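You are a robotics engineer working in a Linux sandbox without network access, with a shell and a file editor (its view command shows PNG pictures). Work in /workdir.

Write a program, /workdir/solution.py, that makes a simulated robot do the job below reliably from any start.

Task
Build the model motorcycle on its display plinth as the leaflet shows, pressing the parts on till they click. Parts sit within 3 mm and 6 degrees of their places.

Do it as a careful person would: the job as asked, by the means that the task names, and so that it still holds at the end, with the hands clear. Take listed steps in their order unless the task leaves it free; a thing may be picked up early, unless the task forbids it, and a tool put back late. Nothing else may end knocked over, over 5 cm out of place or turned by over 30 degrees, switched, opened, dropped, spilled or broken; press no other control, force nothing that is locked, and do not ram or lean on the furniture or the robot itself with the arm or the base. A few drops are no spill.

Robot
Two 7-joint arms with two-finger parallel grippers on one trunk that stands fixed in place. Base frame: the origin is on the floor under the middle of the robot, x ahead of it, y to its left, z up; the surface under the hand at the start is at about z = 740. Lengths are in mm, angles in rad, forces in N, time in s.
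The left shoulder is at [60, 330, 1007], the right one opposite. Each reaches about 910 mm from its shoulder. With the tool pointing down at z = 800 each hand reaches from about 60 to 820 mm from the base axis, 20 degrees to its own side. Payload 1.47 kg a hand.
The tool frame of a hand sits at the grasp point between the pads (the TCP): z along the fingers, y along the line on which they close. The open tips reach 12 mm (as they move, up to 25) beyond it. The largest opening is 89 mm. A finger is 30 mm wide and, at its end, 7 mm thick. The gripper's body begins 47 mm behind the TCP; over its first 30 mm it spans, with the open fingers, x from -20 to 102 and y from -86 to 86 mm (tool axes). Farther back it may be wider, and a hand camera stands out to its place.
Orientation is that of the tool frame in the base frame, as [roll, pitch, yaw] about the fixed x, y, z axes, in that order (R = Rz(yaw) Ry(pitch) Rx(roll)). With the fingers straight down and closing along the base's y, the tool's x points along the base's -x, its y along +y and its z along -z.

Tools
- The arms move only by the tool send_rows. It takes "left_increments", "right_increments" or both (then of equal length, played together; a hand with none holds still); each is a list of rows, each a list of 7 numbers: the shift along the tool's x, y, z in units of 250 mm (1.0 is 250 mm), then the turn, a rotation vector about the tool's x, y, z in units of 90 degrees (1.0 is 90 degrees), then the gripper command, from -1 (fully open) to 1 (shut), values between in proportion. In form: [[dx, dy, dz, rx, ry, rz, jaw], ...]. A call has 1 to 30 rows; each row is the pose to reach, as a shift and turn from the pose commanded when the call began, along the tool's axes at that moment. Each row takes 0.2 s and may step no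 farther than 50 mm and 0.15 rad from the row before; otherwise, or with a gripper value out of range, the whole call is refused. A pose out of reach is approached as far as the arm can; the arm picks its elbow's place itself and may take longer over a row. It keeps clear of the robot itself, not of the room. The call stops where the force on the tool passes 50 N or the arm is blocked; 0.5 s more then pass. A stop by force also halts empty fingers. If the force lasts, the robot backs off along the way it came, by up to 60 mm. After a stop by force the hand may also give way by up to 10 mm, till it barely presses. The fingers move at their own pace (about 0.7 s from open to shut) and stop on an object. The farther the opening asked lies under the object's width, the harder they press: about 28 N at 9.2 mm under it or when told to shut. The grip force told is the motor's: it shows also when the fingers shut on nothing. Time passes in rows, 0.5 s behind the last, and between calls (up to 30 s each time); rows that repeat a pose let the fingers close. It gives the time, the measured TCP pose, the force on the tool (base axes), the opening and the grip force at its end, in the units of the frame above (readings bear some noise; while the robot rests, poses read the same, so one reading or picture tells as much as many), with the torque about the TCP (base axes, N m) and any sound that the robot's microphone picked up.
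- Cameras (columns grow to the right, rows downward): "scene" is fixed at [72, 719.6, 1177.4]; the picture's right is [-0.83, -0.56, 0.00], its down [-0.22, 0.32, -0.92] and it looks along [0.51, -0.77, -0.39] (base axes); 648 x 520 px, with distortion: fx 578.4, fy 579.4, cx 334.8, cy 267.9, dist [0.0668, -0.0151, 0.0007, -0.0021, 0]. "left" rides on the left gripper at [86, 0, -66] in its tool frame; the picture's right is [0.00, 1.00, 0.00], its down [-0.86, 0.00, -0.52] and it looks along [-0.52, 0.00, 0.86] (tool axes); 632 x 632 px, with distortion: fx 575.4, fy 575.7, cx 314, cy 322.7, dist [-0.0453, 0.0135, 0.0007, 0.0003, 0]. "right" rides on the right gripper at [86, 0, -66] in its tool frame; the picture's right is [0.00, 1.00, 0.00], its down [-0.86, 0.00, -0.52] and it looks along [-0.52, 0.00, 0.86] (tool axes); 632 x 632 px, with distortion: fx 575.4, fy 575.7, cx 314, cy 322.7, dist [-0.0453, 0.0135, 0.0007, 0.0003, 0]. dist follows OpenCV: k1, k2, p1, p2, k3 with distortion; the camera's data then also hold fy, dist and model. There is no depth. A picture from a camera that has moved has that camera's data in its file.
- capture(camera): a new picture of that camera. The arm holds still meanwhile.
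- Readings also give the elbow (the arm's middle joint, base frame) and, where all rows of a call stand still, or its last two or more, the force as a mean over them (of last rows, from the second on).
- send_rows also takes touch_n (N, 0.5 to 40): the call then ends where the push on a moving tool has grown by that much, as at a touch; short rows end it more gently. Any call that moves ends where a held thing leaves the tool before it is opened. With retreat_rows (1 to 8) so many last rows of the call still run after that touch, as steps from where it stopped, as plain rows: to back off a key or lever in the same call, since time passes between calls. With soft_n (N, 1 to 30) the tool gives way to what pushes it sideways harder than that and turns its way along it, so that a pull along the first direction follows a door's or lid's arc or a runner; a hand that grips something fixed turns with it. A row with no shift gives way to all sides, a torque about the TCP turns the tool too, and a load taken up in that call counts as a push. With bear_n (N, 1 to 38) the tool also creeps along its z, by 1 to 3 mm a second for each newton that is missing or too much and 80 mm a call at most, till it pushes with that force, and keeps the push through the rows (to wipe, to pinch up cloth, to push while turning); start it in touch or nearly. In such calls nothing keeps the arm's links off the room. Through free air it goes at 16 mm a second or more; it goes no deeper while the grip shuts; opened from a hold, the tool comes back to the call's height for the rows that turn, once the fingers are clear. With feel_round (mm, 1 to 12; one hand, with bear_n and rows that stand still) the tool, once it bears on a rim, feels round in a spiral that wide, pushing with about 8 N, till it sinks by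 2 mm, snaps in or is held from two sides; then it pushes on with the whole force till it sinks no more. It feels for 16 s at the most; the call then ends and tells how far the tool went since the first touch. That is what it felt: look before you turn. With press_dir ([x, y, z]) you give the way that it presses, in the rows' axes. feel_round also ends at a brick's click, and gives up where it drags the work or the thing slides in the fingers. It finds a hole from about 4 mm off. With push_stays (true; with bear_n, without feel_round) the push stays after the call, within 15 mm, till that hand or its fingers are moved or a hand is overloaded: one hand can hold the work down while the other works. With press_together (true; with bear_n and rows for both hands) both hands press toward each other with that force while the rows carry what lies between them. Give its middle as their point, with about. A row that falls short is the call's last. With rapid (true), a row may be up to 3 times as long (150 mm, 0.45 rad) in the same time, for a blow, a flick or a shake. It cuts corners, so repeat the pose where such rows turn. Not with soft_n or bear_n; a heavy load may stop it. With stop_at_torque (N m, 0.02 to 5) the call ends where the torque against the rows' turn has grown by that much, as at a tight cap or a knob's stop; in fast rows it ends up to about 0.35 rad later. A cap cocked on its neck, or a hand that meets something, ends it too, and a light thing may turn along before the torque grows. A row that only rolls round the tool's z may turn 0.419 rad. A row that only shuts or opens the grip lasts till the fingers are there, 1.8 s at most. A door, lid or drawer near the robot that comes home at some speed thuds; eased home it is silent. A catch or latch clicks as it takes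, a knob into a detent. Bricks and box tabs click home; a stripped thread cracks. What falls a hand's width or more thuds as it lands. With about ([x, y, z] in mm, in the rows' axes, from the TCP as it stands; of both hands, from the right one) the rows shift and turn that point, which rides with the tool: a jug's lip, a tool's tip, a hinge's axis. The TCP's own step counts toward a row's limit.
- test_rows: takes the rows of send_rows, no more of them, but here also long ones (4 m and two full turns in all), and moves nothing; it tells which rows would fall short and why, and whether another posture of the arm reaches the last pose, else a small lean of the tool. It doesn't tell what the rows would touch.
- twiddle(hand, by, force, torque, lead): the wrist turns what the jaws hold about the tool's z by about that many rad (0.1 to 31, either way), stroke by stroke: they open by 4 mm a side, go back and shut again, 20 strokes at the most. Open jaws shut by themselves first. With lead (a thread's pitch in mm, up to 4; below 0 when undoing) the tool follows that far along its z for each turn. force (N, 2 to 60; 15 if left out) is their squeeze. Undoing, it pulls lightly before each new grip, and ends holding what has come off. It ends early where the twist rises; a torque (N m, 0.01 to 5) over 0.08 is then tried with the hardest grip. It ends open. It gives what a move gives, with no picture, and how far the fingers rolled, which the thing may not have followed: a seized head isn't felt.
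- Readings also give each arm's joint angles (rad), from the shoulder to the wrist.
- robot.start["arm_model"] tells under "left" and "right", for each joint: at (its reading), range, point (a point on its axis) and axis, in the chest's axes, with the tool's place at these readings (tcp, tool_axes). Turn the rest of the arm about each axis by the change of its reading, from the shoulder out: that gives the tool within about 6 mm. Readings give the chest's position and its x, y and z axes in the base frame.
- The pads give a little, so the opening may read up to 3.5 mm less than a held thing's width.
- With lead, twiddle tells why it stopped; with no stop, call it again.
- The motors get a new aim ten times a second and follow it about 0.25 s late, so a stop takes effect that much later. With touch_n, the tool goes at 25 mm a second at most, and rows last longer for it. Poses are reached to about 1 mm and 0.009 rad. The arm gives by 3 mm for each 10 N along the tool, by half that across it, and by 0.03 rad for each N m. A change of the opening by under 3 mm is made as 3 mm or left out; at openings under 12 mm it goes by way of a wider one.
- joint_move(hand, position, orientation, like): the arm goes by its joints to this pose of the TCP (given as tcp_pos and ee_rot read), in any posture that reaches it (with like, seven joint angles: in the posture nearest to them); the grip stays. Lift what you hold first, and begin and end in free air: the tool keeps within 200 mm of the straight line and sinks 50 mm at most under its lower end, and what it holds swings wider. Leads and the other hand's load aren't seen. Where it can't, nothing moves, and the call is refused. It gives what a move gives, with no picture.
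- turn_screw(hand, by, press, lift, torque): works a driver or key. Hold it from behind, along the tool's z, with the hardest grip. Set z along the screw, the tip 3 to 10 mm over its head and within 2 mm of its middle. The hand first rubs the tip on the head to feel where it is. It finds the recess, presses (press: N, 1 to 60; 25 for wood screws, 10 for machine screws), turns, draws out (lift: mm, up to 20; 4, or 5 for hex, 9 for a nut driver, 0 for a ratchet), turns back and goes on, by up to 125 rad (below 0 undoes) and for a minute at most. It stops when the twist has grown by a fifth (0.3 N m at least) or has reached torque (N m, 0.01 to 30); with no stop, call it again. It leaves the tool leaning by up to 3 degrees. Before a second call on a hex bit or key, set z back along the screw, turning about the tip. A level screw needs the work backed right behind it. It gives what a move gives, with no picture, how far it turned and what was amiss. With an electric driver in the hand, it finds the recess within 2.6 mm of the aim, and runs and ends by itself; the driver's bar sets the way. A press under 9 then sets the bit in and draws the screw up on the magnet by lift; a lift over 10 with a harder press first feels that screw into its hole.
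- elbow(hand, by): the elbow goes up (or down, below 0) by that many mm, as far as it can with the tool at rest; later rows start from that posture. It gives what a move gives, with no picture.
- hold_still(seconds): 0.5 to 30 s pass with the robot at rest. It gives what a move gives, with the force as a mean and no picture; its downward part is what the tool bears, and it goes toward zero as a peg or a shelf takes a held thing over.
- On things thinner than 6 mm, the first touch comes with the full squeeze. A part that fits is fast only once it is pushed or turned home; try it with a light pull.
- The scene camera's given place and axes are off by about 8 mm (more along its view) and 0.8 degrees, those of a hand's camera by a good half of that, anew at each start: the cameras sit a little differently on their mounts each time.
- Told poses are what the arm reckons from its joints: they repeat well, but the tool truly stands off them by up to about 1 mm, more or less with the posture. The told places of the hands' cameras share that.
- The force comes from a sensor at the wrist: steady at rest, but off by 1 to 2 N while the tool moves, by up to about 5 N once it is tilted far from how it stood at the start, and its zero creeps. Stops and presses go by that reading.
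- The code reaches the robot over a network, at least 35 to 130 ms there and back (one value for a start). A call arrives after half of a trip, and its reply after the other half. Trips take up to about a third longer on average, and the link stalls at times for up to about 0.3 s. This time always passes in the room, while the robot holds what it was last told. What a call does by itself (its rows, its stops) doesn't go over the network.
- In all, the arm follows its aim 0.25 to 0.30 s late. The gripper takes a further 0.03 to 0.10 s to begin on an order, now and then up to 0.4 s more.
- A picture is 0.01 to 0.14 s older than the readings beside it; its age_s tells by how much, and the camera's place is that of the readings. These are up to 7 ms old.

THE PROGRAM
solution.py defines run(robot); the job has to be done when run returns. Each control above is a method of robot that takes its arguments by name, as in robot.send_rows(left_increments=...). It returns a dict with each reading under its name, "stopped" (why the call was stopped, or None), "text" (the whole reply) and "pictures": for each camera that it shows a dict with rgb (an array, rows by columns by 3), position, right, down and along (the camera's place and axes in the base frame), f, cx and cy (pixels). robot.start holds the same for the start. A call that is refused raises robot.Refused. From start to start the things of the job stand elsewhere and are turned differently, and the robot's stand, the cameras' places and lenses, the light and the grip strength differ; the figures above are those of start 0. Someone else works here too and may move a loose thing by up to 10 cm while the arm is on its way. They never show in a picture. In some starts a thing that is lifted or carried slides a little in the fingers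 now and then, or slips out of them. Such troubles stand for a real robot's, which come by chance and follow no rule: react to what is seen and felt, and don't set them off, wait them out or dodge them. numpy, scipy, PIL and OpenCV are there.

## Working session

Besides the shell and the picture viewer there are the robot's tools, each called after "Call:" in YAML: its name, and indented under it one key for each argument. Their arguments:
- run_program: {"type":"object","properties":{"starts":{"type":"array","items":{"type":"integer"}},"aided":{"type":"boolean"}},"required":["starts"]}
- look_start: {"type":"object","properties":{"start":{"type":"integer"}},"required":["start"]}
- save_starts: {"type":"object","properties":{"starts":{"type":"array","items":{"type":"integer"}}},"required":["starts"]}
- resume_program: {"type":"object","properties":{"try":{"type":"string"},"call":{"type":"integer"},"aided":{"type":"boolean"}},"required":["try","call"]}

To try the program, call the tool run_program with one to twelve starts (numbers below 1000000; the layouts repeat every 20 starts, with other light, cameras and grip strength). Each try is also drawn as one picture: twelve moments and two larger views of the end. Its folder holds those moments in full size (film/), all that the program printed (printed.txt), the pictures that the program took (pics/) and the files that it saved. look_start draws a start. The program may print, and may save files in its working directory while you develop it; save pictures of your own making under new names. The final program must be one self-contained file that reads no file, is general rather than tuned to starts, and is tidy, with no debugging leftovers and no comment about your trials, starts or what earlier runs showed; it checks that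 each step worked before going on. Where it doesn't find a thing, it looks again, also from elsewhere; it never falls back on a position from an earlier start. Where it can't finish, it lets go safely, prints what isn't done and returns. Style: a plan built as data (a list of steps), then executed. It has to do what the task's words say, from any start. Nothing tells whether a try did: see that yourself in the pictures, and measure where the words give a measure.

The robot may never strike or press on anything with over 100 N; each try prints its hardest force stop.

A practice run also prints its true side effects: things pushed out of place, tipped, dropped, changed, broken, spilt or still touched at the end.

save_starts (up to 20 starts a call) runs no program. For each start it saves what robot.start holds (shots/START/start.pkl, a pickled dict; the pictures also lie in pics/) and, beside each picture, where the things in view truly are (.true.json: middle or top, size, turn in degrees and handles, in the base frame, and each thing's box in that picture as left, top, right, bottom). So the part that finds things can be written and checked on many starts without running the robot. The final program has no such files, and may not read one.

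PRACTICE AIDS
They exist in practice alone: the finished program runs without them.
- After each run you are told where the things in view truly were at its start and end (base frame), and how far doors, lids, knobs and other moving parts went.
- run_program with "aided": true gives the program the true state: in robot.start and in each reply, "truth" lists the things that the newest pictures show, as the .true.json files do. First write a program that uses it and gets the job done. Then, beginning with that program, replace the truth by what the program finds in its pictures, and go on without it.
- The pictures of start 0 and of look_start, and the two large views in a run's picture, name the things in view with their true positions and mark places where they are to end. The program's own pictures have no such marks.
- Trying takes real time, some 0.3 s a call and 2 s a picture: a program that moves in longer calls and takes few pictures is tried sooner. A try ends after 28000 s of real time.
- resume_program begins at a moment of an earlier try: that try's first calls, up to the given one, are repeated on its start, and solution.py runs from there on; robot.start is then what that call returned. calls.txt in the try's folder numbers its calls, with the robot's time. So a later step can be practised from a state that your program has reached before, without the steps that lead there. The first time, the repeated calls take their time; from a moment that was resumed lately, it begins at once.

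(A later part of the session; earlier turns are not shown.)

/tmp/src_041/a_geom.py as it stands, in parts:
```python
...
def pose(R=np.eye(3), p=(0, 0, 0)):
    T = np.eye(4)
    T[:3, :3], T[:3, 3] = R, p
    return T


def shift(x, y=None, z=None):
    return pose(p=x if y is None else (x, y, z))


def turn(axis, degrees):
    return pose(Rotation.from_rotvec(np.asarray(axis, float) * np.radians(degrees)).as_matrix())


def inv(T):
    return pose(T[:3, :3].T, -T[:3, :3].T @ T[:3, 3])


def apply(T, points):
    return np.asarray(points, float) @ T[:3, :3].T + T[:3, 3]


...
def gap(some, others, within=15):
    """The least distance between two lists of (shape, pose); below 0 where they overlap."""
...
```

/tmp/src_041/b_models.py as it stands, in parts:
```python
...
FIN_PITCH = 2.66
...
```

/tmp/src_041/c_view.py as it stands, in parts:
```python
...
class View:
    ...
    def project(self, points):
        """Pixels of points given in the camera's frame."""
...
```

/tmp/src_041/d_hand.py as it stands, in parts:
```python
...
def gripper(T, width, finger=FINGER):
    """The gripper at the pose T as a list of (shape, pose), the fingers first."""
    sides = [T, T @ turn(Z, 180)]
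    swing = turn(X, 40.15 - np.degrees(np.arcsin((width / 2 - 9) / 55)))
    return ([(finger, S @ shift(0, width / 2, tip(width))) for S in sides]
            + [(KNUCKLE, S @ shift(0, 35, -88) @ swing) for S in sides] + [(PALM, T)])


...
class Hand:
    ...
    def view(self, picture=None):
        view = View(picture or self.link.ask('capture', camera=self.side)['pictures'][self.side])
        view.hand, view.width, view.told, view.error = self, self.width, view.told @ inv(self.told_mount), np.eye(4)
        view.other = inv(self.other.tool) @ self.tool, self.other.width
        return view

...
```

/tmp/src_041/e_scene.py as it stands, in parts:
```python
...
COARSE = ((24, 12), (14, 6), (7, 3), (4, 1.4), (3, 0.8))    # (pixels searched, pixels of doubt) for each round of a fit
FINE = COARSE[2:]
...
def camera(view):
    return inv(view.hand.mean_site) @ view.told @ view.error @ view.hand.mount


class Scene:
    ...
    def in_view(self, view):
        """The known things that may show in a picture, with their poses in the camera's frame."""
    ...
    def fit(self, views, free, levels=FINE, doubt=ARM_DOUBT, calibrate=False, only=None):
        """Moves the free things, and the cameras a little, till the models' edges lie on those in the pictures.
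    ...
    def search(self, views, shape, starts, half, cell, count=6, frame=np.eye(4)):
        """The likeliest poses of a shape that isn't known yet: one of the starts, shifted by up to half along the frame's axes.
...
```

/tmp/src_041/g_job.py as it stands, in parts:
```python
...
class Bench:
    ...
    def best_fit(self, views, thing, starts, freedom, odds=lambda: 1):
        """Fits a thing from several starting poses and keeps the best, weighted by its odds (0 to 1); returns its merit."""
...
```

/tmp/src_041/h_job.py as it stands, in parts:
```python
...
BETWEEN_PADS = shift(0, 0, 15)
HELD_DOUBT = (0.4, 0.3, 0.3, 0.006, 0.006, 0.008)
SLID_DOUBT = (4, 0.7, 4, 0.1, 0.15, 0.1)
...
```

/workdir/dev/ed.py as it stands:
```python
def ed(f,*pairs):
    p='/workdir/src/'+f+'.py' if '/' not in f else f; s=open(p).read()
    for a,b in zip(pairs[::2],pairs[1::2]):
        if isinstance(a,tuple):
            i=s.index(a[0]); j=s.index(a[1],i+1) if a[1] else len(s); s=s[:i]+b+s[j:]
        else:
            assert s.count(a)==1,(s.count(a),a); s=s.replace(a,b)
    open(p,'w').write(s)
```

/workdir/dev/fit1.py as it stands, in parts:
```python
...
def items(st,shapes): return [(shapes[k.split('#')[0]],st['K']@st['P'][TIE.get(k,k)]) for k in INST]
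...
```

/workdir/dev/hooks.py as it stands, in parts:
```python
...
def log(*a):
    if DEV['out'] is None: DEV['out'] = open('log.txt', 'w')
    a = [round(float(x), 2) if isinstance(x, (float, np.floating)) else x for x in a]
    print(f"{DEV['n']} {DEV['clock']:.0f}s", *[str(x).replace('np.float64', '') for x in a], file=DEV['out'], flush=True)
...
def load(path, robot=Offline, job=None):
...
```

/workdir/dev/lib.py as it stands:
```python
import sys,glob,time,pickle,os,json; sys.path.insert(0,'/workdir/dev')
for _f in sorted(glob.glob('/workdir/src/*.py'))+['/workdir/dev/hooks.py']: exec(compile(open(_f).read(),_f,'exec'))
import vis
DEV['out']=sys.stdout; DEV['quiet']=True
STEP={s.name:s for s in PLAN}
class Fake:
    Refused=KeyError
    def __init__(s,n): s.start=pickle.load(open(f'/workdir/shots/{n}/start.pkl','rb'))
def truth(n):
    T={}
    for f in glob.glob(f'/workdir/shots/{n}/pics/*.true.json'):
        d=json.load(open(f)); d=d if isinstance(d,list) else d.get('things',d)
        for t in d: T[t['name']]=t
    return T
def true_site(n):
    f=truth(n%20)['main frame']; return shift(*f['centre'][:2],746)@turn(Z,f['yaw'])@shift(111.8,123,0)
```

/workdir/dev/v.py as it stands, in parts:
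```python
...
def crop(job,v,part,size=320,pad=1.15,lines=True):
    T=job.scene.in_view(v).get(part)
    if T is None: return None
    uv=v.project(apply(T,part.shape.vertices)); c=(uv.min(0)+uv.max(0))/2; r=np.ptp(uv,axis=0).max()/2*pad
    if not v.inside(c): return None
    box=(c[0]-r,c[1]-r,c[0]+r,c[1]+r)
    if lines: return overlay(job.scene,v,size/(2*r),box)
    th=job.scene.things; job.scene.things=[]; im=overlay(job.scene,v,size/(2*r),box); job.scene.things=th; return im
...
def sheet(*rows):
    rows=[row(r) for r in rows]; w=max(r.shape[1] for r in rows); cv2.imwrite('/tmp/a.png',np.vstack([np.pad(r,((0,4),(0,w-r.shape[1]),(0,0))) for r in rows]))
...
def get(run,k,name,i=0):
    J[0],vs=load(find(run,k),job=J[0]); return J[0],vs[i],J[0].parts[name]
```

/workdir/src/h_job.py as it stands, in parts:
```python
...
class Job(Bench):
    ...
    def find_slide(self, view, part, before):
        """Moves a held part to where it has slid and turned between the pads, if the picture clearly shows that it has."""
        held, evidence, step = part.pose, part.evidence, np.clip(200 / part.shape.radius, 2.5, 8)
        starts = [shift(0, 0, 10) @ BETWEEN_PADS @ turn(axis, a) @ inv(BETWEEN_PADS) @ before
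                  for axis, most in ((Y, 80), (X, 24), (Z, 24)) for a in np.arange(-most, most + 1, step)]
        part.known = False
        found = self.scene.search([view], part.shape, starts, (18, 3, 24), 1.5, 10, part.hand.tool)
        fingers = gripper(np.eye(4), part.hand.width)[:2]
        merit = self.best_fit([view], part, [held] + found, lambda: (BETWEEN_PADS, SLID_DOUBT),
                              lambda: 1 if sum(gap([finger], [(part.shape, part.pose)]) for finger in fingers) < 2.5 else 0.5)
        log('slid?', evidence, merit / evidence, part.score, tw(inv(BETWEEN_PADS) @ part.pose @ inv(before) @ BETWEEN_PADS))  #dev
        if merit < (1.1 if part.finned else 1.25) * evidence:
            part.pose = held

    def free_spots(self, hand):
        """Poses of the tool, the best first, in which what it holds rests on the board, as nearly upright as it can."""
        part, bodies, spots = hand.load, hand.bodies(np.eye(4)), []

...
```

```bash
cd /workdir; awk '/##### rear cylinder 0/{f=1} /handover/{f=0} f' runs/041_start102/log.txt | grep -av " short \|push " | uniq | cut -c1-190; ls runs/041_start102 | grep "cylinder\|exhaust" | tr '\n' ' '
```

```text
143 166s ##### rear cylinder 0
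147 173s laid right cost 48.0 [ 0.27 -0.12 -0.09 -0.03 -0.02  0.21] 0.74
150 178s grasped 26.5 27.6 27.5 [-0.13 -0.36  0.46 -0.04  0.11 -0.34]
152 179s slid? 9.57 0.99 0.84 [ -2.06  -0.24  -0.54   0.2  -12.94   0.1 ]
152 179s inhand [-0.73 -0.17 -0.3   0.2   0.1   0.05] 0.85 plinth [-0.01  0.18 -0.  ] 0.82
155 183s slid? 8.7 1.12 0.84 [  0.71   0.05  -1.88  -0.99 -15.4    1.25]
155 183s inhand [  4.72  -0.18  -1.33  -0.99 -15.39   1.25] 0.84 plinth [-0.1   0.19 -0.01] 0.89
155 183s at [ 10.06   1.4   47.18   0.78 -15.44  -1.64]
159 188s slid? 9.49 0.99 0.83 [ 0.73 -0.11 -0.51 -0.63 -0.29  2.46]
159 188s inhand [ 0.11 -0.05 -0.06 -0.03  0.01  0.01] 0.83 plinth [-0.12  0.2   0.  ] 0.91
159 188s at [ 0.62  0.58 16.78  0.12 -0.15 -0.14]
160 191s height [-0.67  0.47 15.73 -0.14  0.3   0.03] [0. 0. 0.]
161 192s height [-0.42  0.37 15.72 -0.01  0.42  0.04] [ 0.6   0.04 -0.8 ]
163 194s height [ 0.04  0.33 15.44  0.66  0.27 -0.  ] [-2.86 -0.59  6.7 ]
164 195s TROUBLE the rear cylinder missed its pegs
164 195s ##### rear cylinder 1
167 196s slid? 9.04 1.0 0.8 [ 0.26 -0.09 -0.19 -1.18 -0.16  3.32]
167 196s inhand [ 0.13  0.   -0.09  0.06 -0.07  0.13] 0.81 plinth [-0.15  0.18 -0.01] 0.94
167 196s at [ 3.3  -0.77 45.33 -0.17 -0.13 -0.34]
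169 200s slid? 9.36 0.99 0.82 [-0.13 -0.06  0.07 -0.59  0.08  1.94]
169 200s inhand [ 0.02 -0.01 -0.04  0.02 -0.01  0.07] 0.83 plinth [-0.17  0.19 -0.  ] 0.91
169 200s at [ 0.85  0.36 16.68 -0.02 -0.07  0.07]
170 203s height [-0.23  0.43 15.39 -0.02 -0.07  0.07] [0. 0. 0.]
171 204s height [ 0.13  0.22 15.26 -0.07 -0.18  0.1 ] [ 0.81 -0.15  0.1 ]
173 206s height [-0.03  0.58 15.29  0.34  0.06  0.04] [-1.17 -0.39  8.  ]
175 215s    call send_rows {'bear_n': 10, 'feel_round': 2.5} {'stopped': 'stopped in row 3 (right hand): it sank and bears again, or is held from two sides; the commanded pose is now the mea
175 215s height [3.24 0.06 4.6  1.13 0.14 0.01] [-0.97  1.14  0.4 ]
176 216s TROUBLE the rear cylinder missed its pegs
176 216s ##### rear cylinder 2
179 218s slid? 8.77 1.04 0.82 [ 0.59 -0.01 -1.01 -2.15 -4.35  2.76]
179 218s inhand [-0.06 -0.03 -0.07 -0.05 -0.17  0.02] 0.79 plinth [-0.13  0.17 -0.03] 0.94
179 218s at [ 4.28  0.46 44.96 -0.01 -0.45 -0.14]
181 221s slid? 9.16 1.03 0.82 [-0.17 -0.06  0.05  0.1  -0.34  0.99]
181 221s inhand [-0.04  0.02  0.02  0.03 -0.11  0.06] 0.81 plinth [-0.14  0.14 -0.06] 0.92
181 221s at [-0.25  0.43 16.5   0.16  0.2  -0.2 ]
182 223s height [-0.14 -0.6  15.95 -0.1  -0.05  0.48] [0. 0. 0.]
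183 224s height [-0.23  0.04 14.03 -0.1  -0.05  0.48] [ 0.01 -0.1   0.8 ]
185 226s height [-0.15  0.11 14.07  0.28  0.19  0.37] [-2.2   0.15  7.  ]
187 234s    call send_rows {'bear_n': 10, 'feel_round': 2.5} {'stopped': 'stopped in row 3 (right hand): it sank and bears again, or is held from two sides; the commanded pose is now the mea
187 234s height [ 1.82  0.26  2.12 -0.73  0.74  0.07] [-1.19 -0.18  0.5 ]
190 237s after [-0.33 -0.01 -0.64 -0.02  0.18 -0.04] 0.86 plinth [ 0.01  0.14 -0.08]
190 237s == saved s032_rear_cylinder.pkl cpu 39 MB 272
190 237s ##### front cylinder 0
193 241s laid right cost 0.0 [ 0.3  -0.03 -0.07 -0.05  0.05 -0.15] 0.74
196 245s grasped 26.5 27.6 27.7 [ 0.36  0.75 -0.06  0.09  0.06 -0.08]
198 246s slid? 10.39 0.99 0.8 [ 0.41  0.83 -0.53  0.63 -0.16 -0.23]
198 246s inhand [ 0.29  0.96 -0.37  0.54 -0.09 -0.01] 0.8 plinth [ 0.01  0.14 -0.08] 0.0
201 250s slid? 11.85 1.0 0.87 [ 0.21  0.02 -0.27  0.05 -0.17  0.07]
201 250s inhand [ 0.18  0.03 -0.18  0.03 -0.13  0.01] 0.87 plinth [-0.03  0.22 -0.11] 0.89
201 250s at [-11.91   1.43  65.54   0.22  -0.3   -0.11]
203 253s slid? 11.33 1.0 0.85 [ 0.1  -0.01 -0.11  0.1   0.    0.13]
203 253s inhand [ 0.07  0.01 -0.08  0.09  0.01 -0.02] 0.85 plinth [-0.08  0.28 -0.11] 0.93
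203 253s at [-0.02 -0.14 17.65  0.65 -0.   -0.06]
204 256s height [-0.29  0.37 14.7  -0.24  0.28  0.15] [0. 0. 0.]
205 257s height [-0.11 -0.03  9.05 -0.2   0.28  0.21] [ 0.21 -0.19  0.5 ]
209 261s height [ 0.12 -1.03 -0.4  -0.19  0.17  0.05] [2.01 0.41 9.09]
213 265s after [ 0.36 -0.17 -0.43 -0.45  0.71  0.02] 0.76 plinth [-0.2   0.34 -0.12]
213 265s == saved s038_front_cylinder.pkl cpu 45 MB 272
213 265s ##### exhaust 0
216 270s laid right cost 0.0 [-0.   -0.03 -0.   -0.03  0.04 -0.02] 0.81
219 274s grasped 5.4 5.8 26.3 [-0.58  0.28 -0.18  0.19 -0.11  0.09]
221 275s inhand [-0.11  0.15 -0.46  0.82 -0.15 -0.27] 0.82 plinth [-0.2   0.34 -0.12] 0.0
224 277s inhand [ 0.25  0.13 -0.3   0.23 -0.12  0.3 ] 0.86 plinth [-0.14  0.46 -0.08] 0.91
224 277s at [ -0.49   1.92 101.23  -0.15   0.52  -0.19]
225 280s    call send_rows {} {'stopped': 'stopped in row 7 (right hand): the force on the tool passed its limit at 69 N (the readings are from after the stop); the commanded pose is now the
225 280s TROUBLE the exhaust met something on its way down
226 281s ##### exhaust 1
229 282s slid? 0.26 57.47 0.89 [-0.6   0.68 -4.46  2.05 -4.12 -6.58]
229 282s inhand [ 0.51  1.15 -4.41  2.05 -4.12 -6.56] 0.89 plinth [-0.04  0.69 -0.06] 0.93
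229 282s at [ -1.3   -3.84 103.85  -2.85   2.85   7.02]
229 282s TROUBLE the exhaust has slid too far in the fingers
229 282s ##### exhaust 2
230 282s inhand [ 0.03 -0.03 -0.03 -0.06  0.    0.14] 0.89 plinth [-0.04  0.69 -0.06] 0.93
s023_v_rear_cylinder_laid.pkl s024_v_rear_cylinder.pkl s025_v_rear_cylinder.pkl s026_v_rear_cylinder.pkl s027_v_rear_cylinder.pkl s028_v_rear_cylinder.pkl s029_v_rear_cylinder.pkl s030_v_rear_cylinder.pkl s031_v_rear_cylinder_after.pkl s032_rear_cylinder.pkl s033_v_front_cylinder_laid.pkl s034_v_front_cylinder.pkl s035_v_front_cylinder.pkl s036_v_front_cylinder.pkl s037_v_front_cylinder_after.pkl s038_front_cylinder.pkl s039_v_exhaust_laid.pkl s040_v_exhaust.pkl s041_v_exhaust.pkl s042_v_exhaust.pkl s043_v_exhaust.pkl s044_v_exhaust_offered.pkl s045_v_exhaust_offered.pkl s046_v_exhaust.pkl s047_v_exhaust_offered.pkl s048_v_exhaust_offered.pkl s049_v_exhaust.pkl s050_v_exhaust.pkl s051_v_exhaust_after.pkl s052_exhaust.pkl 
```

```bash
cd /workdir/dev; cat > t1.py <<'E'
from v import *
rows=[[],[]]
for k in (24,25,26,28,30):
    job,v,p=get('041_start102',k,'rear cylinder')
    rows[0].append(crop(job,v,p,380,1.5,False)); rows[1].append(crop(job,v,p,380,1.5))
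sheet(*rows)
E
python t1.py; for s in 118 119; do awk '/##### rear cylinder 0/{f=1} /##### front/{f=0} f' ../runs/041_start$s/log.txt | grep -av " short \|push " | uniq | cut -c1-120; done
```

```text
115 132s ##### rear cylinder 0
118 136s laid right cost 48.0 [ 0.21 -0.02 -0.05 -0.04 -0.01 -0.21] 0.72
121 141s grasped 26.2 27.6 28.1 [ 0.49 -0.16 -0.17  0.11  0.13  0.07]
123 142s slid? 8.28 1.09 0.81 [ -0.57  -0.12  -1.51  -1.   -16.53   0.21]
123 142s inhand [-0.66 -0.1  -0.32 -0.12  0.06 -0.04] 0.79 plinth [-0.15  0.    0.17] 0.85
126 146s slid? 7.98 1.19 0.84 [  0.88   0.02  -1.82  -0.69 -15.57   0.61]
126 146s inhand [  4.92  -0.14  -1.27  -0.69 -15.57   0.61] 0.84 plinth [-0.36  0.12  0.25] 0.89
126 146s at [  9.53   0.1   46.91   0.29 -15.11  -0.86]
130 151s slid? 9.69 1.01 0.85 [ 1.25 -0.08 -0.94 -1.09 -0.85  2.37]
130 151s inhand [ 0.08 -0.03 -0.06 -0.02  0.06  0.03] 0.85 plinth [-0.41  0.15  0.26] 0.89
130 151s at [ 0.28 -0.94 16.05 -0.01 -0.26 -0.21]
131 154s height [-0.27  0.47 14.88 -0.38  0.37 -0.05] [0. 0. 0.]
132 155s height [ 0.31  0.68 14.32 -0.28  0.31 -0.1 ] [0.62 0.15 0.5 ]
135 158s height [ 0.41  0.73 14.28  0.29  0.26  0.09] [-2.66 -0.78  9.  ]
136 159s TROUBLE the rear cylinder missed its pegs
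136 159s ##### rear cylinder 1
139 161s slid? 9.11 1.03 0.83 [ 1.11 -0.02 -0.85 -0.87 -0.97  2.12]
139 161s inhand [ 0.08 -0.03 -0.07 -0.01  0.01  0.03] 0.82 plinth [-0.48  0.15  0.27] 0.9
139 161s at [ 3.74 -0.06 46.49 -0.1  -0.17  0.02]
141 164s slid? 9.46 1.01 0.84 [ 0.04 -0.01 -0.04 -0.72 -0.08  1.88]
141 164s inhand [-0.03  0.01  0.02  0.   -0.04  0.06] 0.83 plinth [-0.51  0.13  0.25] 0.9
141 164s at [ 0.04  1.05 17.18  0.39  0.2  -0.06]
142 167s height [ 0.26 -0.78 15.53 -0.17 -0.2   0.07] [0. 0. 0.]
143 168s height [ 0.45 -0.7  15.45 -0.17 -0.2   0.07] [ 0.21  0.08 -0.5 ]
145 170s height [ 0.54 -0.52 15.36  0.15  0.08  0.11] [-2.09 -1.03  7.4 ]
147 179s    call send_rows {'bear_n': 10, 'feel_round': 2.5} {'stopped': 'stopped in row 3 (right hand): it sank and bea
147 179s height [ 3.74  1.05  4.42  0.42 -0.08 -0.  ] [-0.24  0.72 -0.3 ]
148 180s TROUBLE the rear cylinder missed its pegs
148 180s ##### rear cylinder 2
151 181s slid? 8.75 1.05 0.82 [ 0.84  0.31 -0.9  -4.58 -2.71  5.05]
151 181s inhand [ 0.05  0.08 -0.09 -0.05 -0.25 -0.02] 0.79 plinth [-0.57  0.15  0.27] 0.9
151 181s at [ 3.8  -0.23 45.07  0.22 -0.23  0.04]
153 185s slid? 8.84 1.04 0.83 [-0.   -0.21 -0.57 -0.2  -5.48  2.54]
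153 185s inhand [ 0.   -0.01  0.01 -0.19 -0.17 -0.12] 0.8 plinth [-0.61  0.14  0.27] 0.9
153 185s at [ 0.11 -0.27 16.03  0.39 -0.19  0.15]
154 187s height [ 0.19  0.33 15.23 -0.7  -0.13 -0.24] [0. 0. 0.]
155 188s height [-0.05  0.31 13.58 -0.29 -0.02  0.15] [ 0.1  -0.01  0.6 ]
157 190s height [-0.02  0.3  13.51  0.08  0.33  0.29] [-2.38 -0.9   8.2 ]
159 199s    call send_rows {'bear_n': 10, 'feel_round': 2.5} {'stopped': 'stopped in row 3 (right hand): it sank and bea
159 199s height [ 2.46  1.09  2.57  0.28  0.61 -0.11] [-1.18  0.3   0.9 ]
162 201s after [-0.25  0.08 -0.45  0.02  0.13  0.02] 0.87 plinth [-0.52  0.14  0.27]
162 201s == saved s029_rear_cylinder.pkl cpu 26 MB 255
135 150s ##### rear cylinder 0
138 153s laid right cost 48.0 [ 0.27 -0.08 -0.09 -0.01 -0.01 -0.05] 0.75
141 158s grasped 26.3 27.6 27.6 [ 0.71  0.88 -0.21 -0.05  0.19 -0.16]
143 159s slid? 9.38 1.01 0.84 [ 0.01  0.9  -0.24  0.08 -0.19 -0.19]
143 159s inhand [-0.01  0.91 -0.16  0.07 -0.1   0.04] 0.84 plinth [ 0.17 -0.04 -0.01] 0.84
146 163s slid? 8.56 1.12 0.84 [  0.36   0.05  -1.48  -0.62 -17.01   1.56]
146 163s inhand [  4.76  -0.05  -0.82  -0.62 -17.01   1.56] 0.83 plinth [ 0.13  0.   -0.03] 0.91
146 163s at [ 10.76   0.24  47.22   0.57 -16.83  -1.77]
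150 168s slid? 9.62 1.01 0.84 [ 0.23 -0.03 -0.17 -0.04 -0.15  0.02]
150 168s inhand [ 0.12 -0.04 -0.08 -0.01 -0.05 -0.02] 0.84 plinth [ 0.12  0.   -0.03] 0.92
150 168s at [-0.55  0.3  15.71 -0.19 -0.19  0.2 ]
151 171s height [ 0.59 -0.02 15.78 -0.19 -0.19  0.2 ] [0. 0. 0.]
152 172s height [ 0.15  0.18 14.77 -0.19 -0.19  0.2 ] [ 0.03 -0.3   0.6 ]
154 174s height [ 0.21  0.3  14.68  0.39  0.18  0.12] [-2.18 -0.2   7.3 ]
155 175s TROUBLE the rear cylinder missed its pegs
155 175s ##### rear cylinder 1
158 177s slid? 9.27 1.0 0.82 [ 0.06  0.03 -0.08 -0.15 -0.17 -0.02]
158 177s inhand [ 0.12  0.02 -0.08  0.04 -0.11  0.04] 0.82 plinth [ 0.12 -0.01 -0.04] 0.94
158 177s at [ 3.59  0.64 45.85 -0.14 -0.24 -0.33]
160 180s slid? 9.58 1.0 0.84 [-0.01 -0.01 -0.01 -0.14 -0.05  0.16]
160 180s inhand [ 0.08 -0.01 -0.05 -0.   -0.06  0.  ] 0.84 plinth [ 0.1   0.   -0.03] 0.92
160 180s at [ 0.62  0.03 16.62  0.23  0.24  0.07]
161 183s height [ 0.22 -0.17 15.22 -0.06 -0.17  0.08] [0. 0. 0.]
162 184s height [ 0.57 -0.14 15.09 -0.06 -0.28  0.08] [-0.01  0.1  -0.6 ]
164 186s height [ 0.49  0.06 15.06  0.27  0.14 -0.46] [-2.05 -0.49  7.7 ]
166 198s    call send_rows {'bear_n': 10, 'feel_round': 2.5} {'stopped': 'stopped in row 3 (right hand): it sank and bea
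166 198s height [-1.26 -0.27  0.69 -0.12  1.96 -0.21] [-0.62  0.25 -0.7 ]
169 200s after [-0.52  0.1  -0.38  0.04  0.43  0.02] 0.86 plinth [ 0.18  0.01 -0.04]
169 200s == saved s030_rear_cylinder.pkl cpu 27 MB 272
```

View /tmp/a.png

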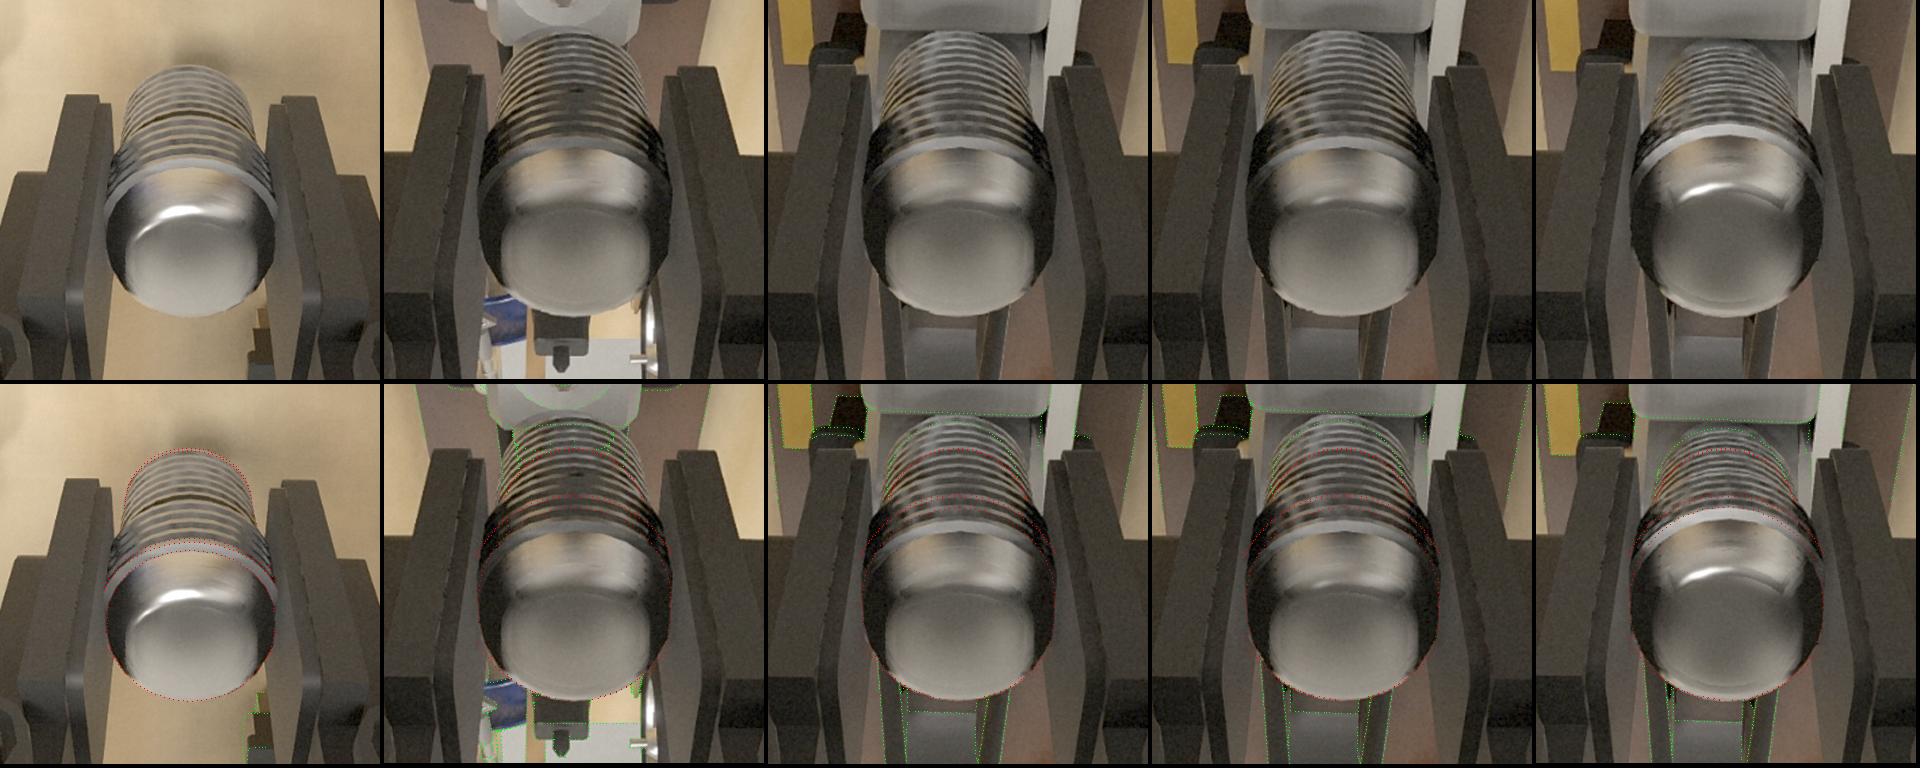

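```bash
cd /workdir/dev; cat cyl.py; cat ../src/c_view.py; grep -a -h "" /dev/null; for f in ../runs/0{24,32,34,41}_*/log.txt; do awk -v f=${f:8:12} '/#####/{c=($0~/cylinder/)} c&&/slid\?/{ if ($5>1.06) print f,$0}' $f; done | cut -c1-140
```

```text
from v import *
import lib
runs=sys.argv[1:]
for run in runs:
  for f in sorted(glob.glob(f'../runs/{run}/s*_v_*cylinder.pkl')):
    if 'found' in f: continue
    name=' '.join(os.path.basename(f)[7:-4].split('_')); out=[]
    job,v,p=get(run,os.path.basename(f)[1:4],name); held=before=p.pose; hand=p.hand
    starts = [shift(0, 0, 10) @ BETWEEN_PADS @ turn(axis, a) @ inv(BETWEEN_PADS) @ before for axis, most in ((Y, 80), (X, 24), (Z, 24)) for a in np.arange(-most, most + 1, 8)]
    p.known=False; found=job.scene.search([v], p.shape, starts, (18, 3, 24), 1.5, 10, hand.tool); p.known=True
    found=[held]+found
    tries=[(T,COARSE) for T in found]+[(T @ shift(0, 0, k * FIN_PITCH / 2), FINE[1:]) for T in found[:4] for k in range(-4, 5)]
    res=[]
    for p.pose,lv in tries:
        job.scene.fit([v],{p:(BETWEEN_PADS, SLID_DOUBT)},lv,doubt=np.zeros(6),only=[p]); T=p.pose; e=[]
        for w in (1,0.4,0.2,0.1,0.001):
            lib.FIN_WORTH=w; job.scene.fit([v],{},FINE[-1:],doubt=np.zeros(6),only=[p]); e.append((p.evidence,p.score))
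        res.append((np.linalg.norm((T-held)[:3,3]),e))
    for k in range(5):
        good=max((e[k] for d,e in res if d<1.3),default=(0,0)); bad=max(((e[k][0],d) for d,e in res if d>2),default=(0,0))
        out.append(f'{good[1]:.2f} {bad[0]/max(good[0],.1):.2f}@{bad[1]:<4.0f}')
    print(run,os.path.basename(f)[1:4],' | '.join(out),flush=True)
# ---------------------------------------------------------------- pictures

class View:
    """One picture with its lens."""

    def __init__(self, picture):
        self.rgb = np.asarray(picture['rgb'])[..., :3]
        self.smooth = cv2.GaussianBlur(self.rgb.astype(np.float32), (0, 0), 0.7)
        self.f = np.array([picture['f'], picture.get('fy', picture['f'])])
        self.centre = np.array([picture['cx'], picture['cy']])
        self.dist = np.array(picture.get('dist', np.zeros(5)), float)
        u, _, v = np.linalg.svd(np.array([picture['right'], picture['down'], picture['along']], float).T)
        self.told = pose(u @ v, picture['position'])
        self.size = np.array(self.rgb.shape[1::-1])

    def project(self, points):
        """Pixels of points given in the camera's frame."""
        x, y = np.clip(points[..., :2] / np.maximum(points[..., 2:], 1), -1.5, 1.5).reshape(-1, 2).T
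        k1, k2, p1, p2, k3 = self.dist
        r = x * x + y * y
        g = 1 + r * (k1 + r * (k2 + r * k3))
        u = x * g + 2 * p1 * x * y + p2 * (r + 2 * x * x)
        v = y * g + p1 * (r + 2 * y * y) + 2 * p2 * x * y
        return (np.c_[u, v] * self.f + self.centre).reshape(points.shape[:-1] + (2,))

    def inside(self, pixels, margin=3):
        return ((pixels > margin) & (pixels < self.size - 1 - margin)).all(-1)

    def edges(self, shape, T, others, spacing=3.0, margin=3, coarse=False):
        """Visible edge points of a shape at pose T (camera frame); others are (shape, pose) that may hide them.

        Returns their indices in the shape, their pixels, the outward normals in the picture and the
        change of each pixel along its normal for a shift of the point (camera frame).
        Cooling fins are left out where they can't be told apart."""
        rays = inv(T)[:3, 3] - shape.points
        front, other = (rays * shape.face).sum(1), (rays * shape.other_face).sum(1)
        pick = np.nonzero(((front > 0) != (other > 0)) | (shape.crease & (front > 0)))[0]
        points = apply(T, shape.points[pick])
        pixels = self.project(points)
        along = self.project(points + 0.1 * shape.tangent[pick] @ T[:3, :3].T) - pixels
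        run = np.cumsum(np.linalg.norm(along, axis=1) * 10 * shape.step[pick]) // spacing
        keep = np.nonzero((np.diff(run, prepend=-1) > 0) & self.inside(pixels, margin) & (points[:, 2] > 20))[0]
        for body, B in others:
            if len(keep):
                keep = keep[~body.hides(inv(B)[:3, 3], apply(inv(B), points[keep]))]
        pick, points, pixels = pick[keep], points[keep], pixels[keep]
        normal = unit(along[keep, ::-1] * [1, -1])
        slope = np.c_[normal * self.f, -(normal * self.f * points[:, :2]).sum(1) / points[:, 2]] / points[:, 2:]
        outward = np.where((slope * ((shape.face + shape.other_face)[pick] @ T[:3, :3].T)).sum(1) < 0, -1, 1)[:, None]
        blurred = coarse | (np.abs(slope @ T[:3, 2]) < 1.4) | (np.abs(unit(points) @ T[:3, 2]) > 0.8)
        keep = ~(blurred & shape.crease[pick] & (shape.paint[pick] == 'fins'))
        return pick[keep], pixels[keep], (normal * outward)[keep], (slope * outward)[keep]

    def steps(self, pixels, normal, reach):
        """The colour steps along each normal, within reach pixels: their offsets and strengths (0 to 1)."""
        offsets = np.arange(-reach - 2, reach + 3, dtype=np.float32)
        line = pixels[:, None] + offsets[:, None] * normal[:, None]
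        colour = sum(cv2.remap(self.smooth, (line + k * normal[:, None, ::-1] * [1, -1]).astype(np.float32), None,
                               cv2.INTER_LINEAR, borderMode=cv2.BORDER_REPLICATE) for k in (-1.5, 0, 1.5)) / 3
        rise = np.linalg.norm(colour[:, 2:] - colour[:, :-2], axis=2)
        before, peak, after = rise[:, :-2], rise[:, 1:-1], rise[:, 2:]
        contrast = peak / (colour[:, 2:-2].mean(2) + 40)
        strength = np.where((peak > before) & (peak >= after), contrast ** 2 / (contrast ** 2 + 0.2 ** 2), 0)
        where = offsets[2:-2] + 0.5 * (before - after) / np.minimum(before - 2 * peak + after, -1e-3)
        best = np.argsort(-strength, axis=1)[:, :4]
        return np.take_along_axis(where, best, 1).clip(-reach - 1, reach + 1), np.take_along_axis(strength, best, 1)

    def ridges(self, slack):
        """For eight directions of the normal: how clearly (0 to 1) such an edge passes within slack pixels of each pixel."""
        gx, gy = (cv2.Sobel(self.smooth, cv2.CV_32F, *order) / 4 for order in ((1, 0), (0, 1)))
        angle = np.arctan2(2 * (gx * gy).sum(2), (gx * gx - gy * gy).sum(2))
        contrast = (gx * gx + gy * gy).sum(2) / (self.smooth.mean(2) + 40) ** 2
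        strength = contrast / (contrast + 0.25 ** 2)
        maps = [strength * (0.5 + 0.5 * np.cos(angle - k * np.pi / 4)) ** 5 for k in range(8)]
        disc = cv2.getStructuringElement(cv2.MORPH_ELLIPSE, (2 * round(slack) + 1,) * 2)
        maps = np.array([cv2.GaussianBlur(cv2.dilate(m, disc), (0, 0), 1 + slack / 2) for m in maps])
        return (1.3 * (maps - 0.8 * maps.mean(0))).clip(0, 1)


def direction(normal):
    return np.round(np.arctan2(normal[:, 1], normal[:, 0]) * 8 / np.pi).astype(int) % 8


def match(where, strength, expected, spread):
    """Softly assign each edge point to the colour steps near its expected offset: (offset, weight)."""
    like = strength * np.exp(-0.5 * ((where - expected[:, None]) / spread) ** 2)
    total = like.sum(1)
    return (like * where).sum(1) / (total + 1e-9), total / (total + 0.25)


024_start40/ 234 263s slid? 8.13 1.14 0.84 [-0.43 -0.04 -0.67 -0.57 -1.88  0.45]
024_start54/ 136 156s slid? 15.19 1.1 0.87 [-1.21  0.59 -0.15 -0.04 -0.14 -0.37]
032_start79/ 153 175s slid? 11.76 1.26 0.81 [-18.41   1.78  22.91   0.24   7.6   -1.09]
032_start79/ 162 212s slid? 0.25 50.97 0.9 [ 23.74  -2.68 -21.2    0.07  -8.66  -4.19]
032_start79/ 171 226s slid? 7.83 1.99 0.81 [-13.09   1.42  12.71  -0.81   7.29   1.02]
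034_start95/ 157 193s slid? 8.67 1.07 0.82 [ -0.82   0.28  -1.19  -1.8  -18.82  -2.1 ]
041_start102 155 183s slid? 8.7 1.12 0.84 [  0.71   0.05  -1.88  -0.99 -15.4    1.25]
041_start118 123 142s slid? 8.28 1.09 0.81 [ -0.57  -0.12  -1.51  -1.   -16.53   0.21]
041_start118 126 146s slid? 7.98 1.19 0.84 [  0.88   0.02  -1.82  -0.69 -15.57   0.61]
041_start119 146 163s slid? 8.56 1.12 0.84 [  0.36   0.05  -1.48  -0.62 -17.01   1.56]
```

```bash
cd /workdir/dev; cat > cyl2.py <<'E'
from v import *
runs=sorted(os.path.basename(d) for r in ('024','032','034','041') for d in glob.glob(f'../runs/{r}_*'))[int(sys.argv[1])::2]
D=[]
for run in runs:
  first={}
  for f in sorted(glob.glob(f'../runs/{run}/s*_v_*cylinder.pkl')):
    if 'found' in f: continue
    name=' '.join(os.path.basename(f)[7:-4].split('_'))
    job,v,p=get(run,os.path.basename(f)[1:4],name); hand=p.hand
    first.setdefault(name,[]).append(p.pose)
    if run[-3:] in ('102','118','119') and name[0]=='r':
        if len(first[name])>3: continue
        p.pose=first[name][0]
    job.scene.fit([v],{p:(BETWEEN_PADS, HELD_DOUBT)},COARSE[1:],doubt=np.zeros(6),only=[p])
    held=before=p.pose
    def entry():
        T=job.scene.in_view(v).get(p)
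        if T is None: return None
        uv=v.project(apply(T,p.shape.vertices)).astype(np.float32)
        fingers = gripper(np.eye(4), hand.width)[:2]
        ok=sum(gap([finger], [(p.shape, p.pose)]) for finger in fingers) < 2.5
        return dict(d=np.linalg.norm((p.pose-held)[:3,3]),a=np.degrees(np.arccos(min(1,p.pose[:3,2]@held[:3,2]))),e=p.evidence*(1 if ok else .5),s=p.score,n=p.seen,A=cv2.contourArea(cv2.convexHull(uv)),T=p.pose)
    h=entry()
    starts = [shift(0, 0, 10) @ BETWEEN_PADS @ turn(axis, a) @ inv(BETWEEN_PADS) @ before for axis, most in ((Y, 80), (X, 24), (Z, 24)) for a in np.arange(-most, most + 1, 8)]
    p.known=False; found=job.scene.search([v], p.shape, starts, (18, 3, 24), 1.5, 10, hand.tool); p.known=True
    found=[held]+found
    tries=[(T,COARSE) for T in found]+[(T @ shift(0, 0, k * FIN_PITCH / 2), FINE[1:]) for T in found[:4] for k in range(-4, 5)]
    res=[]
    for p.pose,lv in tries:
        job.scene.fit([v],{p:(BETWEEN_PADS, SLID_DOUBT)},lv,doubt=np.zeros(6),only=[p]); res.append(entry())
    D.append((run,os.path.basename(f)[1:4],name,h,[r for r in res if r]))
pickle.dump(D,open(f'/tmp/cyl{sys.argv[1]}.pkl','wb'))
E
export OMP_NUM_THREADS=1 OPENBLAS_NUM_THREADS=1; time (python cyl2.py 0 & python cyl2.py 1; wait)
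cat > cyl3.py <<'E'
import pickle,numpy as np
D=pickle.load(open('/tmp/cyl0.pkl','rb'))+pickle.load(open('/tmp/cyl1.pkl','rb')); print(len(D))
for pw in (0,0.5,1,1.5,2,3):
    out=[]
    for run,k,name,h,res in D:
        m=lambda r:r['e']*r['A']**pw
        bad=max((r for r in res if r['d']>2 or r['a']>6),key=m,default=None)
        if bad: out.append((m(bad)/m(h),run[9:],k,bad['d'],bad['a'],bad['A']/h['A']))
    out.sort(reverse=True)
    print(pw,'>1:',sum(o[0]>1 for o in out),'>.95:',sum(o[0]>.95 for o in out),'>.9:',sum(o[0]>.9 for o in out),' | '.join(f'{o[0]:.2f} {o[1]}/{o[2]} d{o[3]:.0f} a{o[4]:.0f} A{o[5]:.2f}' for o in out[:9]))
E
python cyl3.py
```

```text
204
0 >1: 22 >.95: 27 >.9: 32 2.33 79/025 d2 a1 A1.04 | 2.09 79/024 d3 a1 A1.04 | 1.19 118/022 d7 a15 A0.89 | 1.19 79/028 d13 a16 A1.13 | 1.16 118/023 d7 a16 A0.89 | 1.11 102/025 d7 a16 A0.88 | 1.10 119/025 d8 a17 A0.87 | 1.09 102/026 d8 a17 A0.86 | 1.09 118/021 d8 a16 A0.86
0.5 >1: 13 >.95: 25 >.9: 29 2.37 79/025 d2 a1 A1.04 | 2.15 79/024 d5 a0 A1.09 | 1.26 79/028 d13 a16 A1.13 | 1.13 118/022 d7 a15 A0.89 | 1.09 118/023 d7 a16 A0.89 | 1.09 79/029 d12 a16 A1.12 | 1.05 119/025 d6 a14 A0.91 | 1.04 40/031 d4 a6 A1.10 | 1.04 102/025 d7 a16 A0.88
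1 >1: 7 >.95: 15 >.9: 24 2.42 79/025 d2 a1 A1.04 | 2.25 79/024 d5 a0 A1.09 | 1.34 79/028 d13 a16 A1.13 | 1.15 79/029 d12 a16 A1.12 | 1.09 40/031 d4 a6 A1.10 | 1.07 118/022 d7 a15 A0.89 | 1.03 118/023 d7 a16 A0.89 | 1.00 119/025 d6 a14 A0.91 | 0.99 40/030 d3 a4 A1.06
1.5 >1: 7 >.95: 11 >.9: 16 2.53 79/025 d6 a1 A1.11 | 2.34 79/024 d5 a0 A1.09 | 1.43 79/028 d13 a16 A1.13 | 1.22 79/029 d12 a16 A1.12 | 1.14 40/031 d4 a6 A1.10 | 1.02 40/030 d3 a4 A1.06 | 1.01 118/022 d7 a15 A0.89 | 0.97 118/023 d7 a16 A0.89 | 0.96 79/040 d2 a4 A1.01
2 >1: 6 >.95: 8 >.9: 12 2.67 79/025 d6 a1 A1.11 | 2.45 79/024 d5 a0 A1.09 | 1.52 79/028 d13 a16 A1.13 | 1.29 79/029 d12 a16 A1.12 | 1.20 40/031 d4 a6 A1.10 | 1.05 40/030 d3 a4 A1.06 | 0.97 79/040 d2 a4 A1.01 | 0.95 118/022 d7 a15 A0.89 | 0.94 79/039 d3 a6 A0.98
3 >1: 6 >.95: 7 >.9: 12 2.95 79/025 d6 a1 A1.11 | 2.66 79/024 d5 a0 A1.09 | 1.73 79/028 d13 a16 A1.13 | 1.43 79/029 d12 a16 A1.12 | 1.31 40/031 d4 a6 A1.10 | 1.12 40/030 d3 a4 A1.06 | 0.98 79/040 d2 a4 A1.01 | 0.93 79/039 d3 a6 A0.98 | 0.92 98/025 d2 a0 A1.05
real	2m16.518s
user	4m24.154s
sys	0m3.428s
```

```bash
cd /workdir/dev; cat > t1.py <<'E'
from v import *
D=pickle.load(open('/tmp/cyl0.pkl','rb'))+pickle.load(open('/tmp/cyl1.pkl','rb'))
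rows=[[],[]]
for run,k,name,h,res in D:
    if (run[9:],k) in (('79','025'),('79','028'),('40','031'),('40','030')):
        job,v,p=get(run,k,name); best=max(res,key=lambda r:r['e']*r['A']**2)
        for r,x in zip(rows,(h,best)):
            p.pose=x['T']; r.append(crop(job,v,p,440,1.4)); print(run,k,{a:round(float(b),2) for a,b in x.items() if a!='T'})
sheet(*rows)
E
python t1.py
```

```text
024_start40 030 {'d': 0.0, 'a': 0.0, 'e': 9.06, 's': 0.83, 'n': 294.5, 'A': 15550.63}
024_start40 030 {'d': 2.67, 'a': 3.86, 'e': 8.45, 's': 0.78, 'n': 313.0, 'A': 16524.49}
024_start40 031 {'d': 0.0, 'a': 0.0, 'e': 9.08, 's': 0.83, 'n': 296.25, 'A': 15526.71}
024_start40 031 {'d': 4.03, 'a': 5.67, 'e': 9.07, 's': 0.81, 'n': 315.0, 'A': 17011.77}
032_start79 025 {'d': 0.0, 'a': 0.0, 'e': 3.43, 's': 0.63, 'n': 423.0, 'A': 18209.0}
032_start79 025 {'d': 6.32, 'a': 0.51, 'e': 7.45, 's': 0.66, 'n': 421.75, 'A': 20181.48}
032_start79 028 {'d': 0.0, 'a': 0.0, 'e': 7.24, 's': 0.65, 'n': 437.75, 'A': 22678.76}
032_start79 028 {'d': 12.58, 'a': 16.44, 'e': 8.58, 's': 0.79, 'n': 306.25, 'A': 25706.63}
```

View /tmp/a.png

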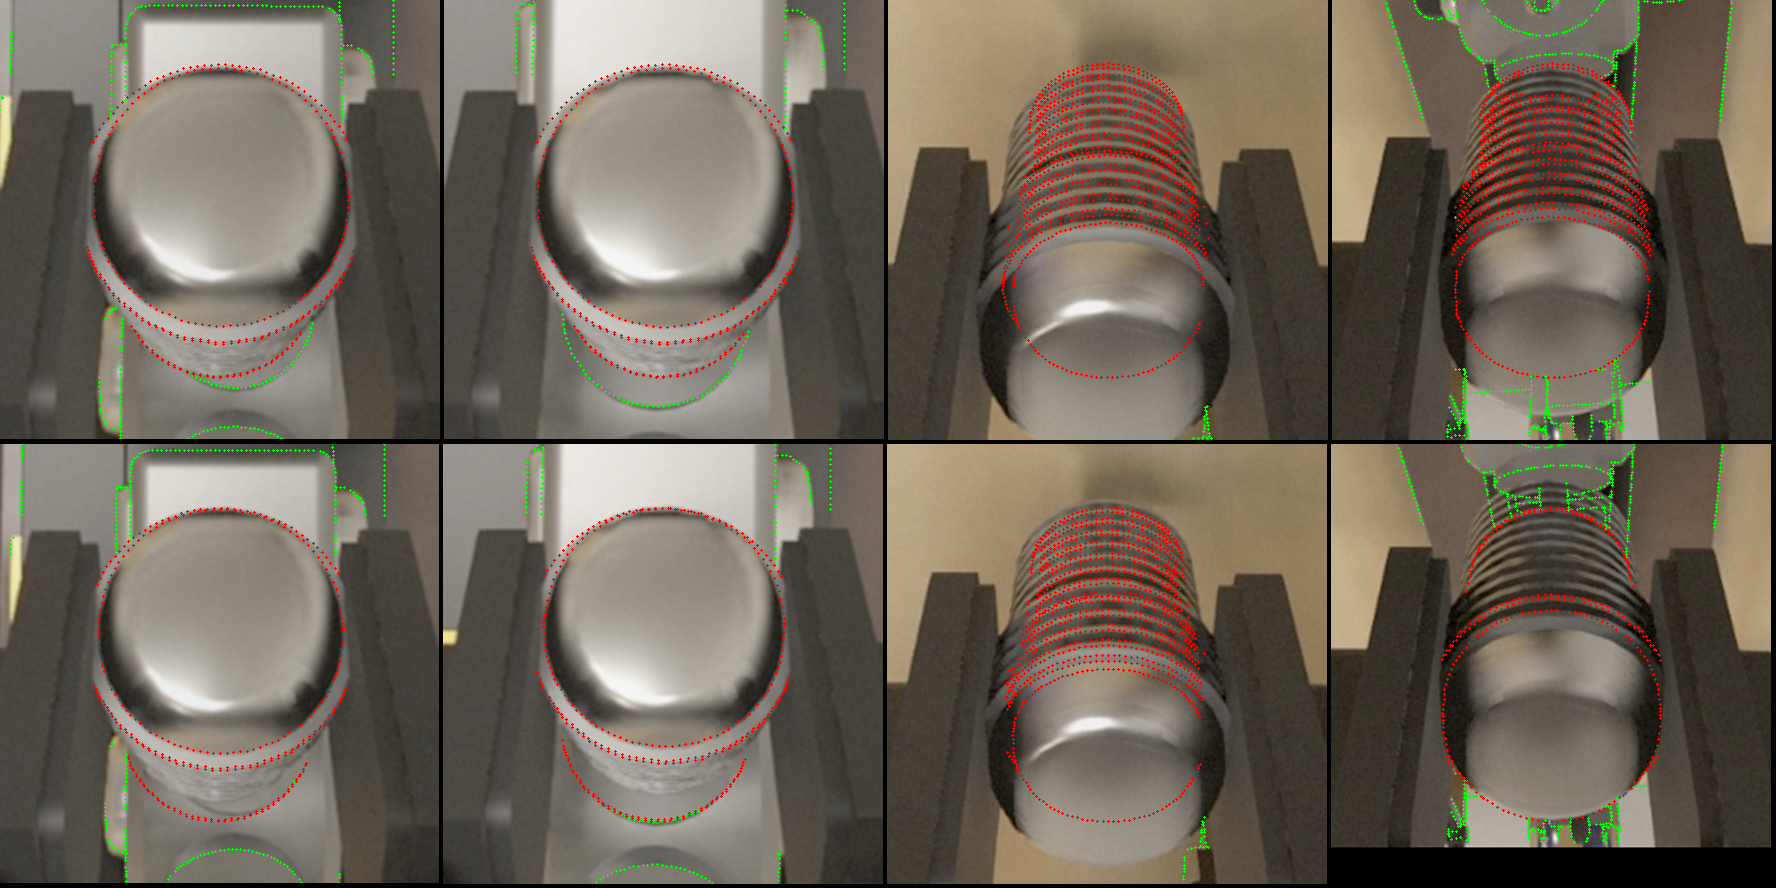

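```bash
cd /workdir/dev; cat > cyl3.py <<'E'
import pickle,numpy as np
D=pickle.load(open('/tmp/cyl0.pkl','rb'))+pickle.load(open('/tmp/cyl1.pkl','rb'))
D=[d for d in D if not (d[0][9:]=='79' and d[1]<'031')]
for pw,lo in ((0,0),(1,0),(1.5,0.85),(2,0.85),(2,0)):
  for thr in (1.1,1.15,1.25):
    false=0; n=0; missed=0; wrong=0; worst=0
    for run,k,name,h,res in D:
        def pick(held):
            m=lambda r:r['e']*np.clip(r['A']/held['A'],lo,1)**pw
            b=max(res,key=m); return (b if m(b)>thr*held['e'] else held), max([m(r)/held['e'] for r in res if off(r)],default=0)
        off=lambda r:r['d']>2 or r['a']>6
        r,w=pick(h); false+=off(r); worst=max(worst,w)
        for w in res:
            if off(w) and w['d']<20 and w['a']<45:
                n+=1; r=pick(w)[0]; missed+=r is w; wrong+=r is not w and off(r)
    print(pw,lo,thr,'false',false,f'worst {worst:.2f}','| of',n,'missed',missed,'wrong',wrong)
E
python cyl3.py
```

```text
0 0 1.1 false 4 worst 1.19 | of 2204 missed 66 wrong 207
0 0 1.15 false 2 worst 1.19 | of 2204 missed 89 wrong 204
0 0 1.25 false 0 worst 1.19 | of 2204 missed 156 wrong 196
1 0 1.1 false 0 worst 1.07 | of 2204 missed 67 wrong 157
1 0 1.15 false 0 worst 1.07 | of 2204 missed 89 wrong 154
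1 0 1.25 false 0 worst 1.07 | of 2204 missed 175 wrong 144
1.5 0.85 1.1 false 0 worst 1.01 | of 2204 missed 67 wrong 152
1.5 0.85 1.15 false 0 worst 1.01 | of 2204 missed 91 wrong 148
1.5 0.85 1.25 false 0 worst 1.01 | of 2204 missed 189 wrong 140
2 0.85 1.1 false 0 worst 1.00 | of 2204 missed 67 wrong 147
2 0.85 1.15 false 0 worst 1.00 | of 2204 missed 93 wrong 143
2 0.85 1.25 false 0 worst 1.00 | of 2204 missed 200 wrong 135
2 0 1.1 false 0 worst 1.00 | of 2204 missed 67 wrong 145
2 0 1.15 false 0 worst 1.00 | of 2204 missed 93 wrong 141
2 0 1.25 false 0 worst 1.00 | of 2204 missed 200 wrong 133
```

```bash
cd /workdir/dev; python - <<'E'
from ed import ed
ed('c_view','''    def edges(self, shape, T, others''','''    def area(self, shape, T):
        """How many pixels the outline of a shape at pose T (camera frame) encloses."""
        return 1 + cv2.contourArea(cv2.convexHull(np.float32(self.project(apply(T, shape.vertices)))))

    def edges(self, shape, T, others''')
ed('h_job',("        held, evidence, step = part.pose","        log('slid?'"),
'''        held, evidence, step = part.pose, part.evidence, np.clip(200 / part.shape.radius, 2.5, 8)
        fingers, area = gripper(np.eye(4), part.hand.width)[:2], view.area(part.shape, inv(camera(view)) @ part.place)

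        def odds():
            """The part has to touch both pads. Fins bear out any outline that lies among them, so a smaller one counts for less."""
            share = view.area(part.shape, inv(camera(view)) @ part.place) / area if part.finned else 1
            gripped = sum(gap([finger], [(part.shape, part.pose)]) for finger in fingers) < 2.5
            return np.clip(share, 0.85, 1) ** 2 * (1 if gripped else 0.5)

        starts = [shift(0, 0, 10) @ BETWEEN_PADS @ turn(axis, a) @ inv(BETWEEN_PADS) @ before
                  for axis, most in ((Y, 80), (X, 24), (Z, 24)) for a in np.arange(-most, most + 1, step)]
        part.known = False
        found = self.scene.search([view], part.shape, starts, (18, 3, 24), 1.5, 10, part.hand.tool)
        merit = self.best_fit([view], part, [held] + found, lambda: (BETWEEN_PADS, SLID_DOUBT), odds)
''')
E
grep -n "^22[0-9] " ../runs/041_start102/calls.txt; Z=1 C=3 python v.py 041_start102 40 41 42
```

```text
220:220 274.9 s send_rows
221:221 274.9 s capture
222:222 275.1 s test_rows
223:223 277.3 s send_rows
224:224 277.4 s capture
225:225 279.8 s send_rows
226:226 281.2 s send_rows
227:227 281.3 s test_rows
228:228 282.5 s send_rows
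229:229 282.6 s capture
```

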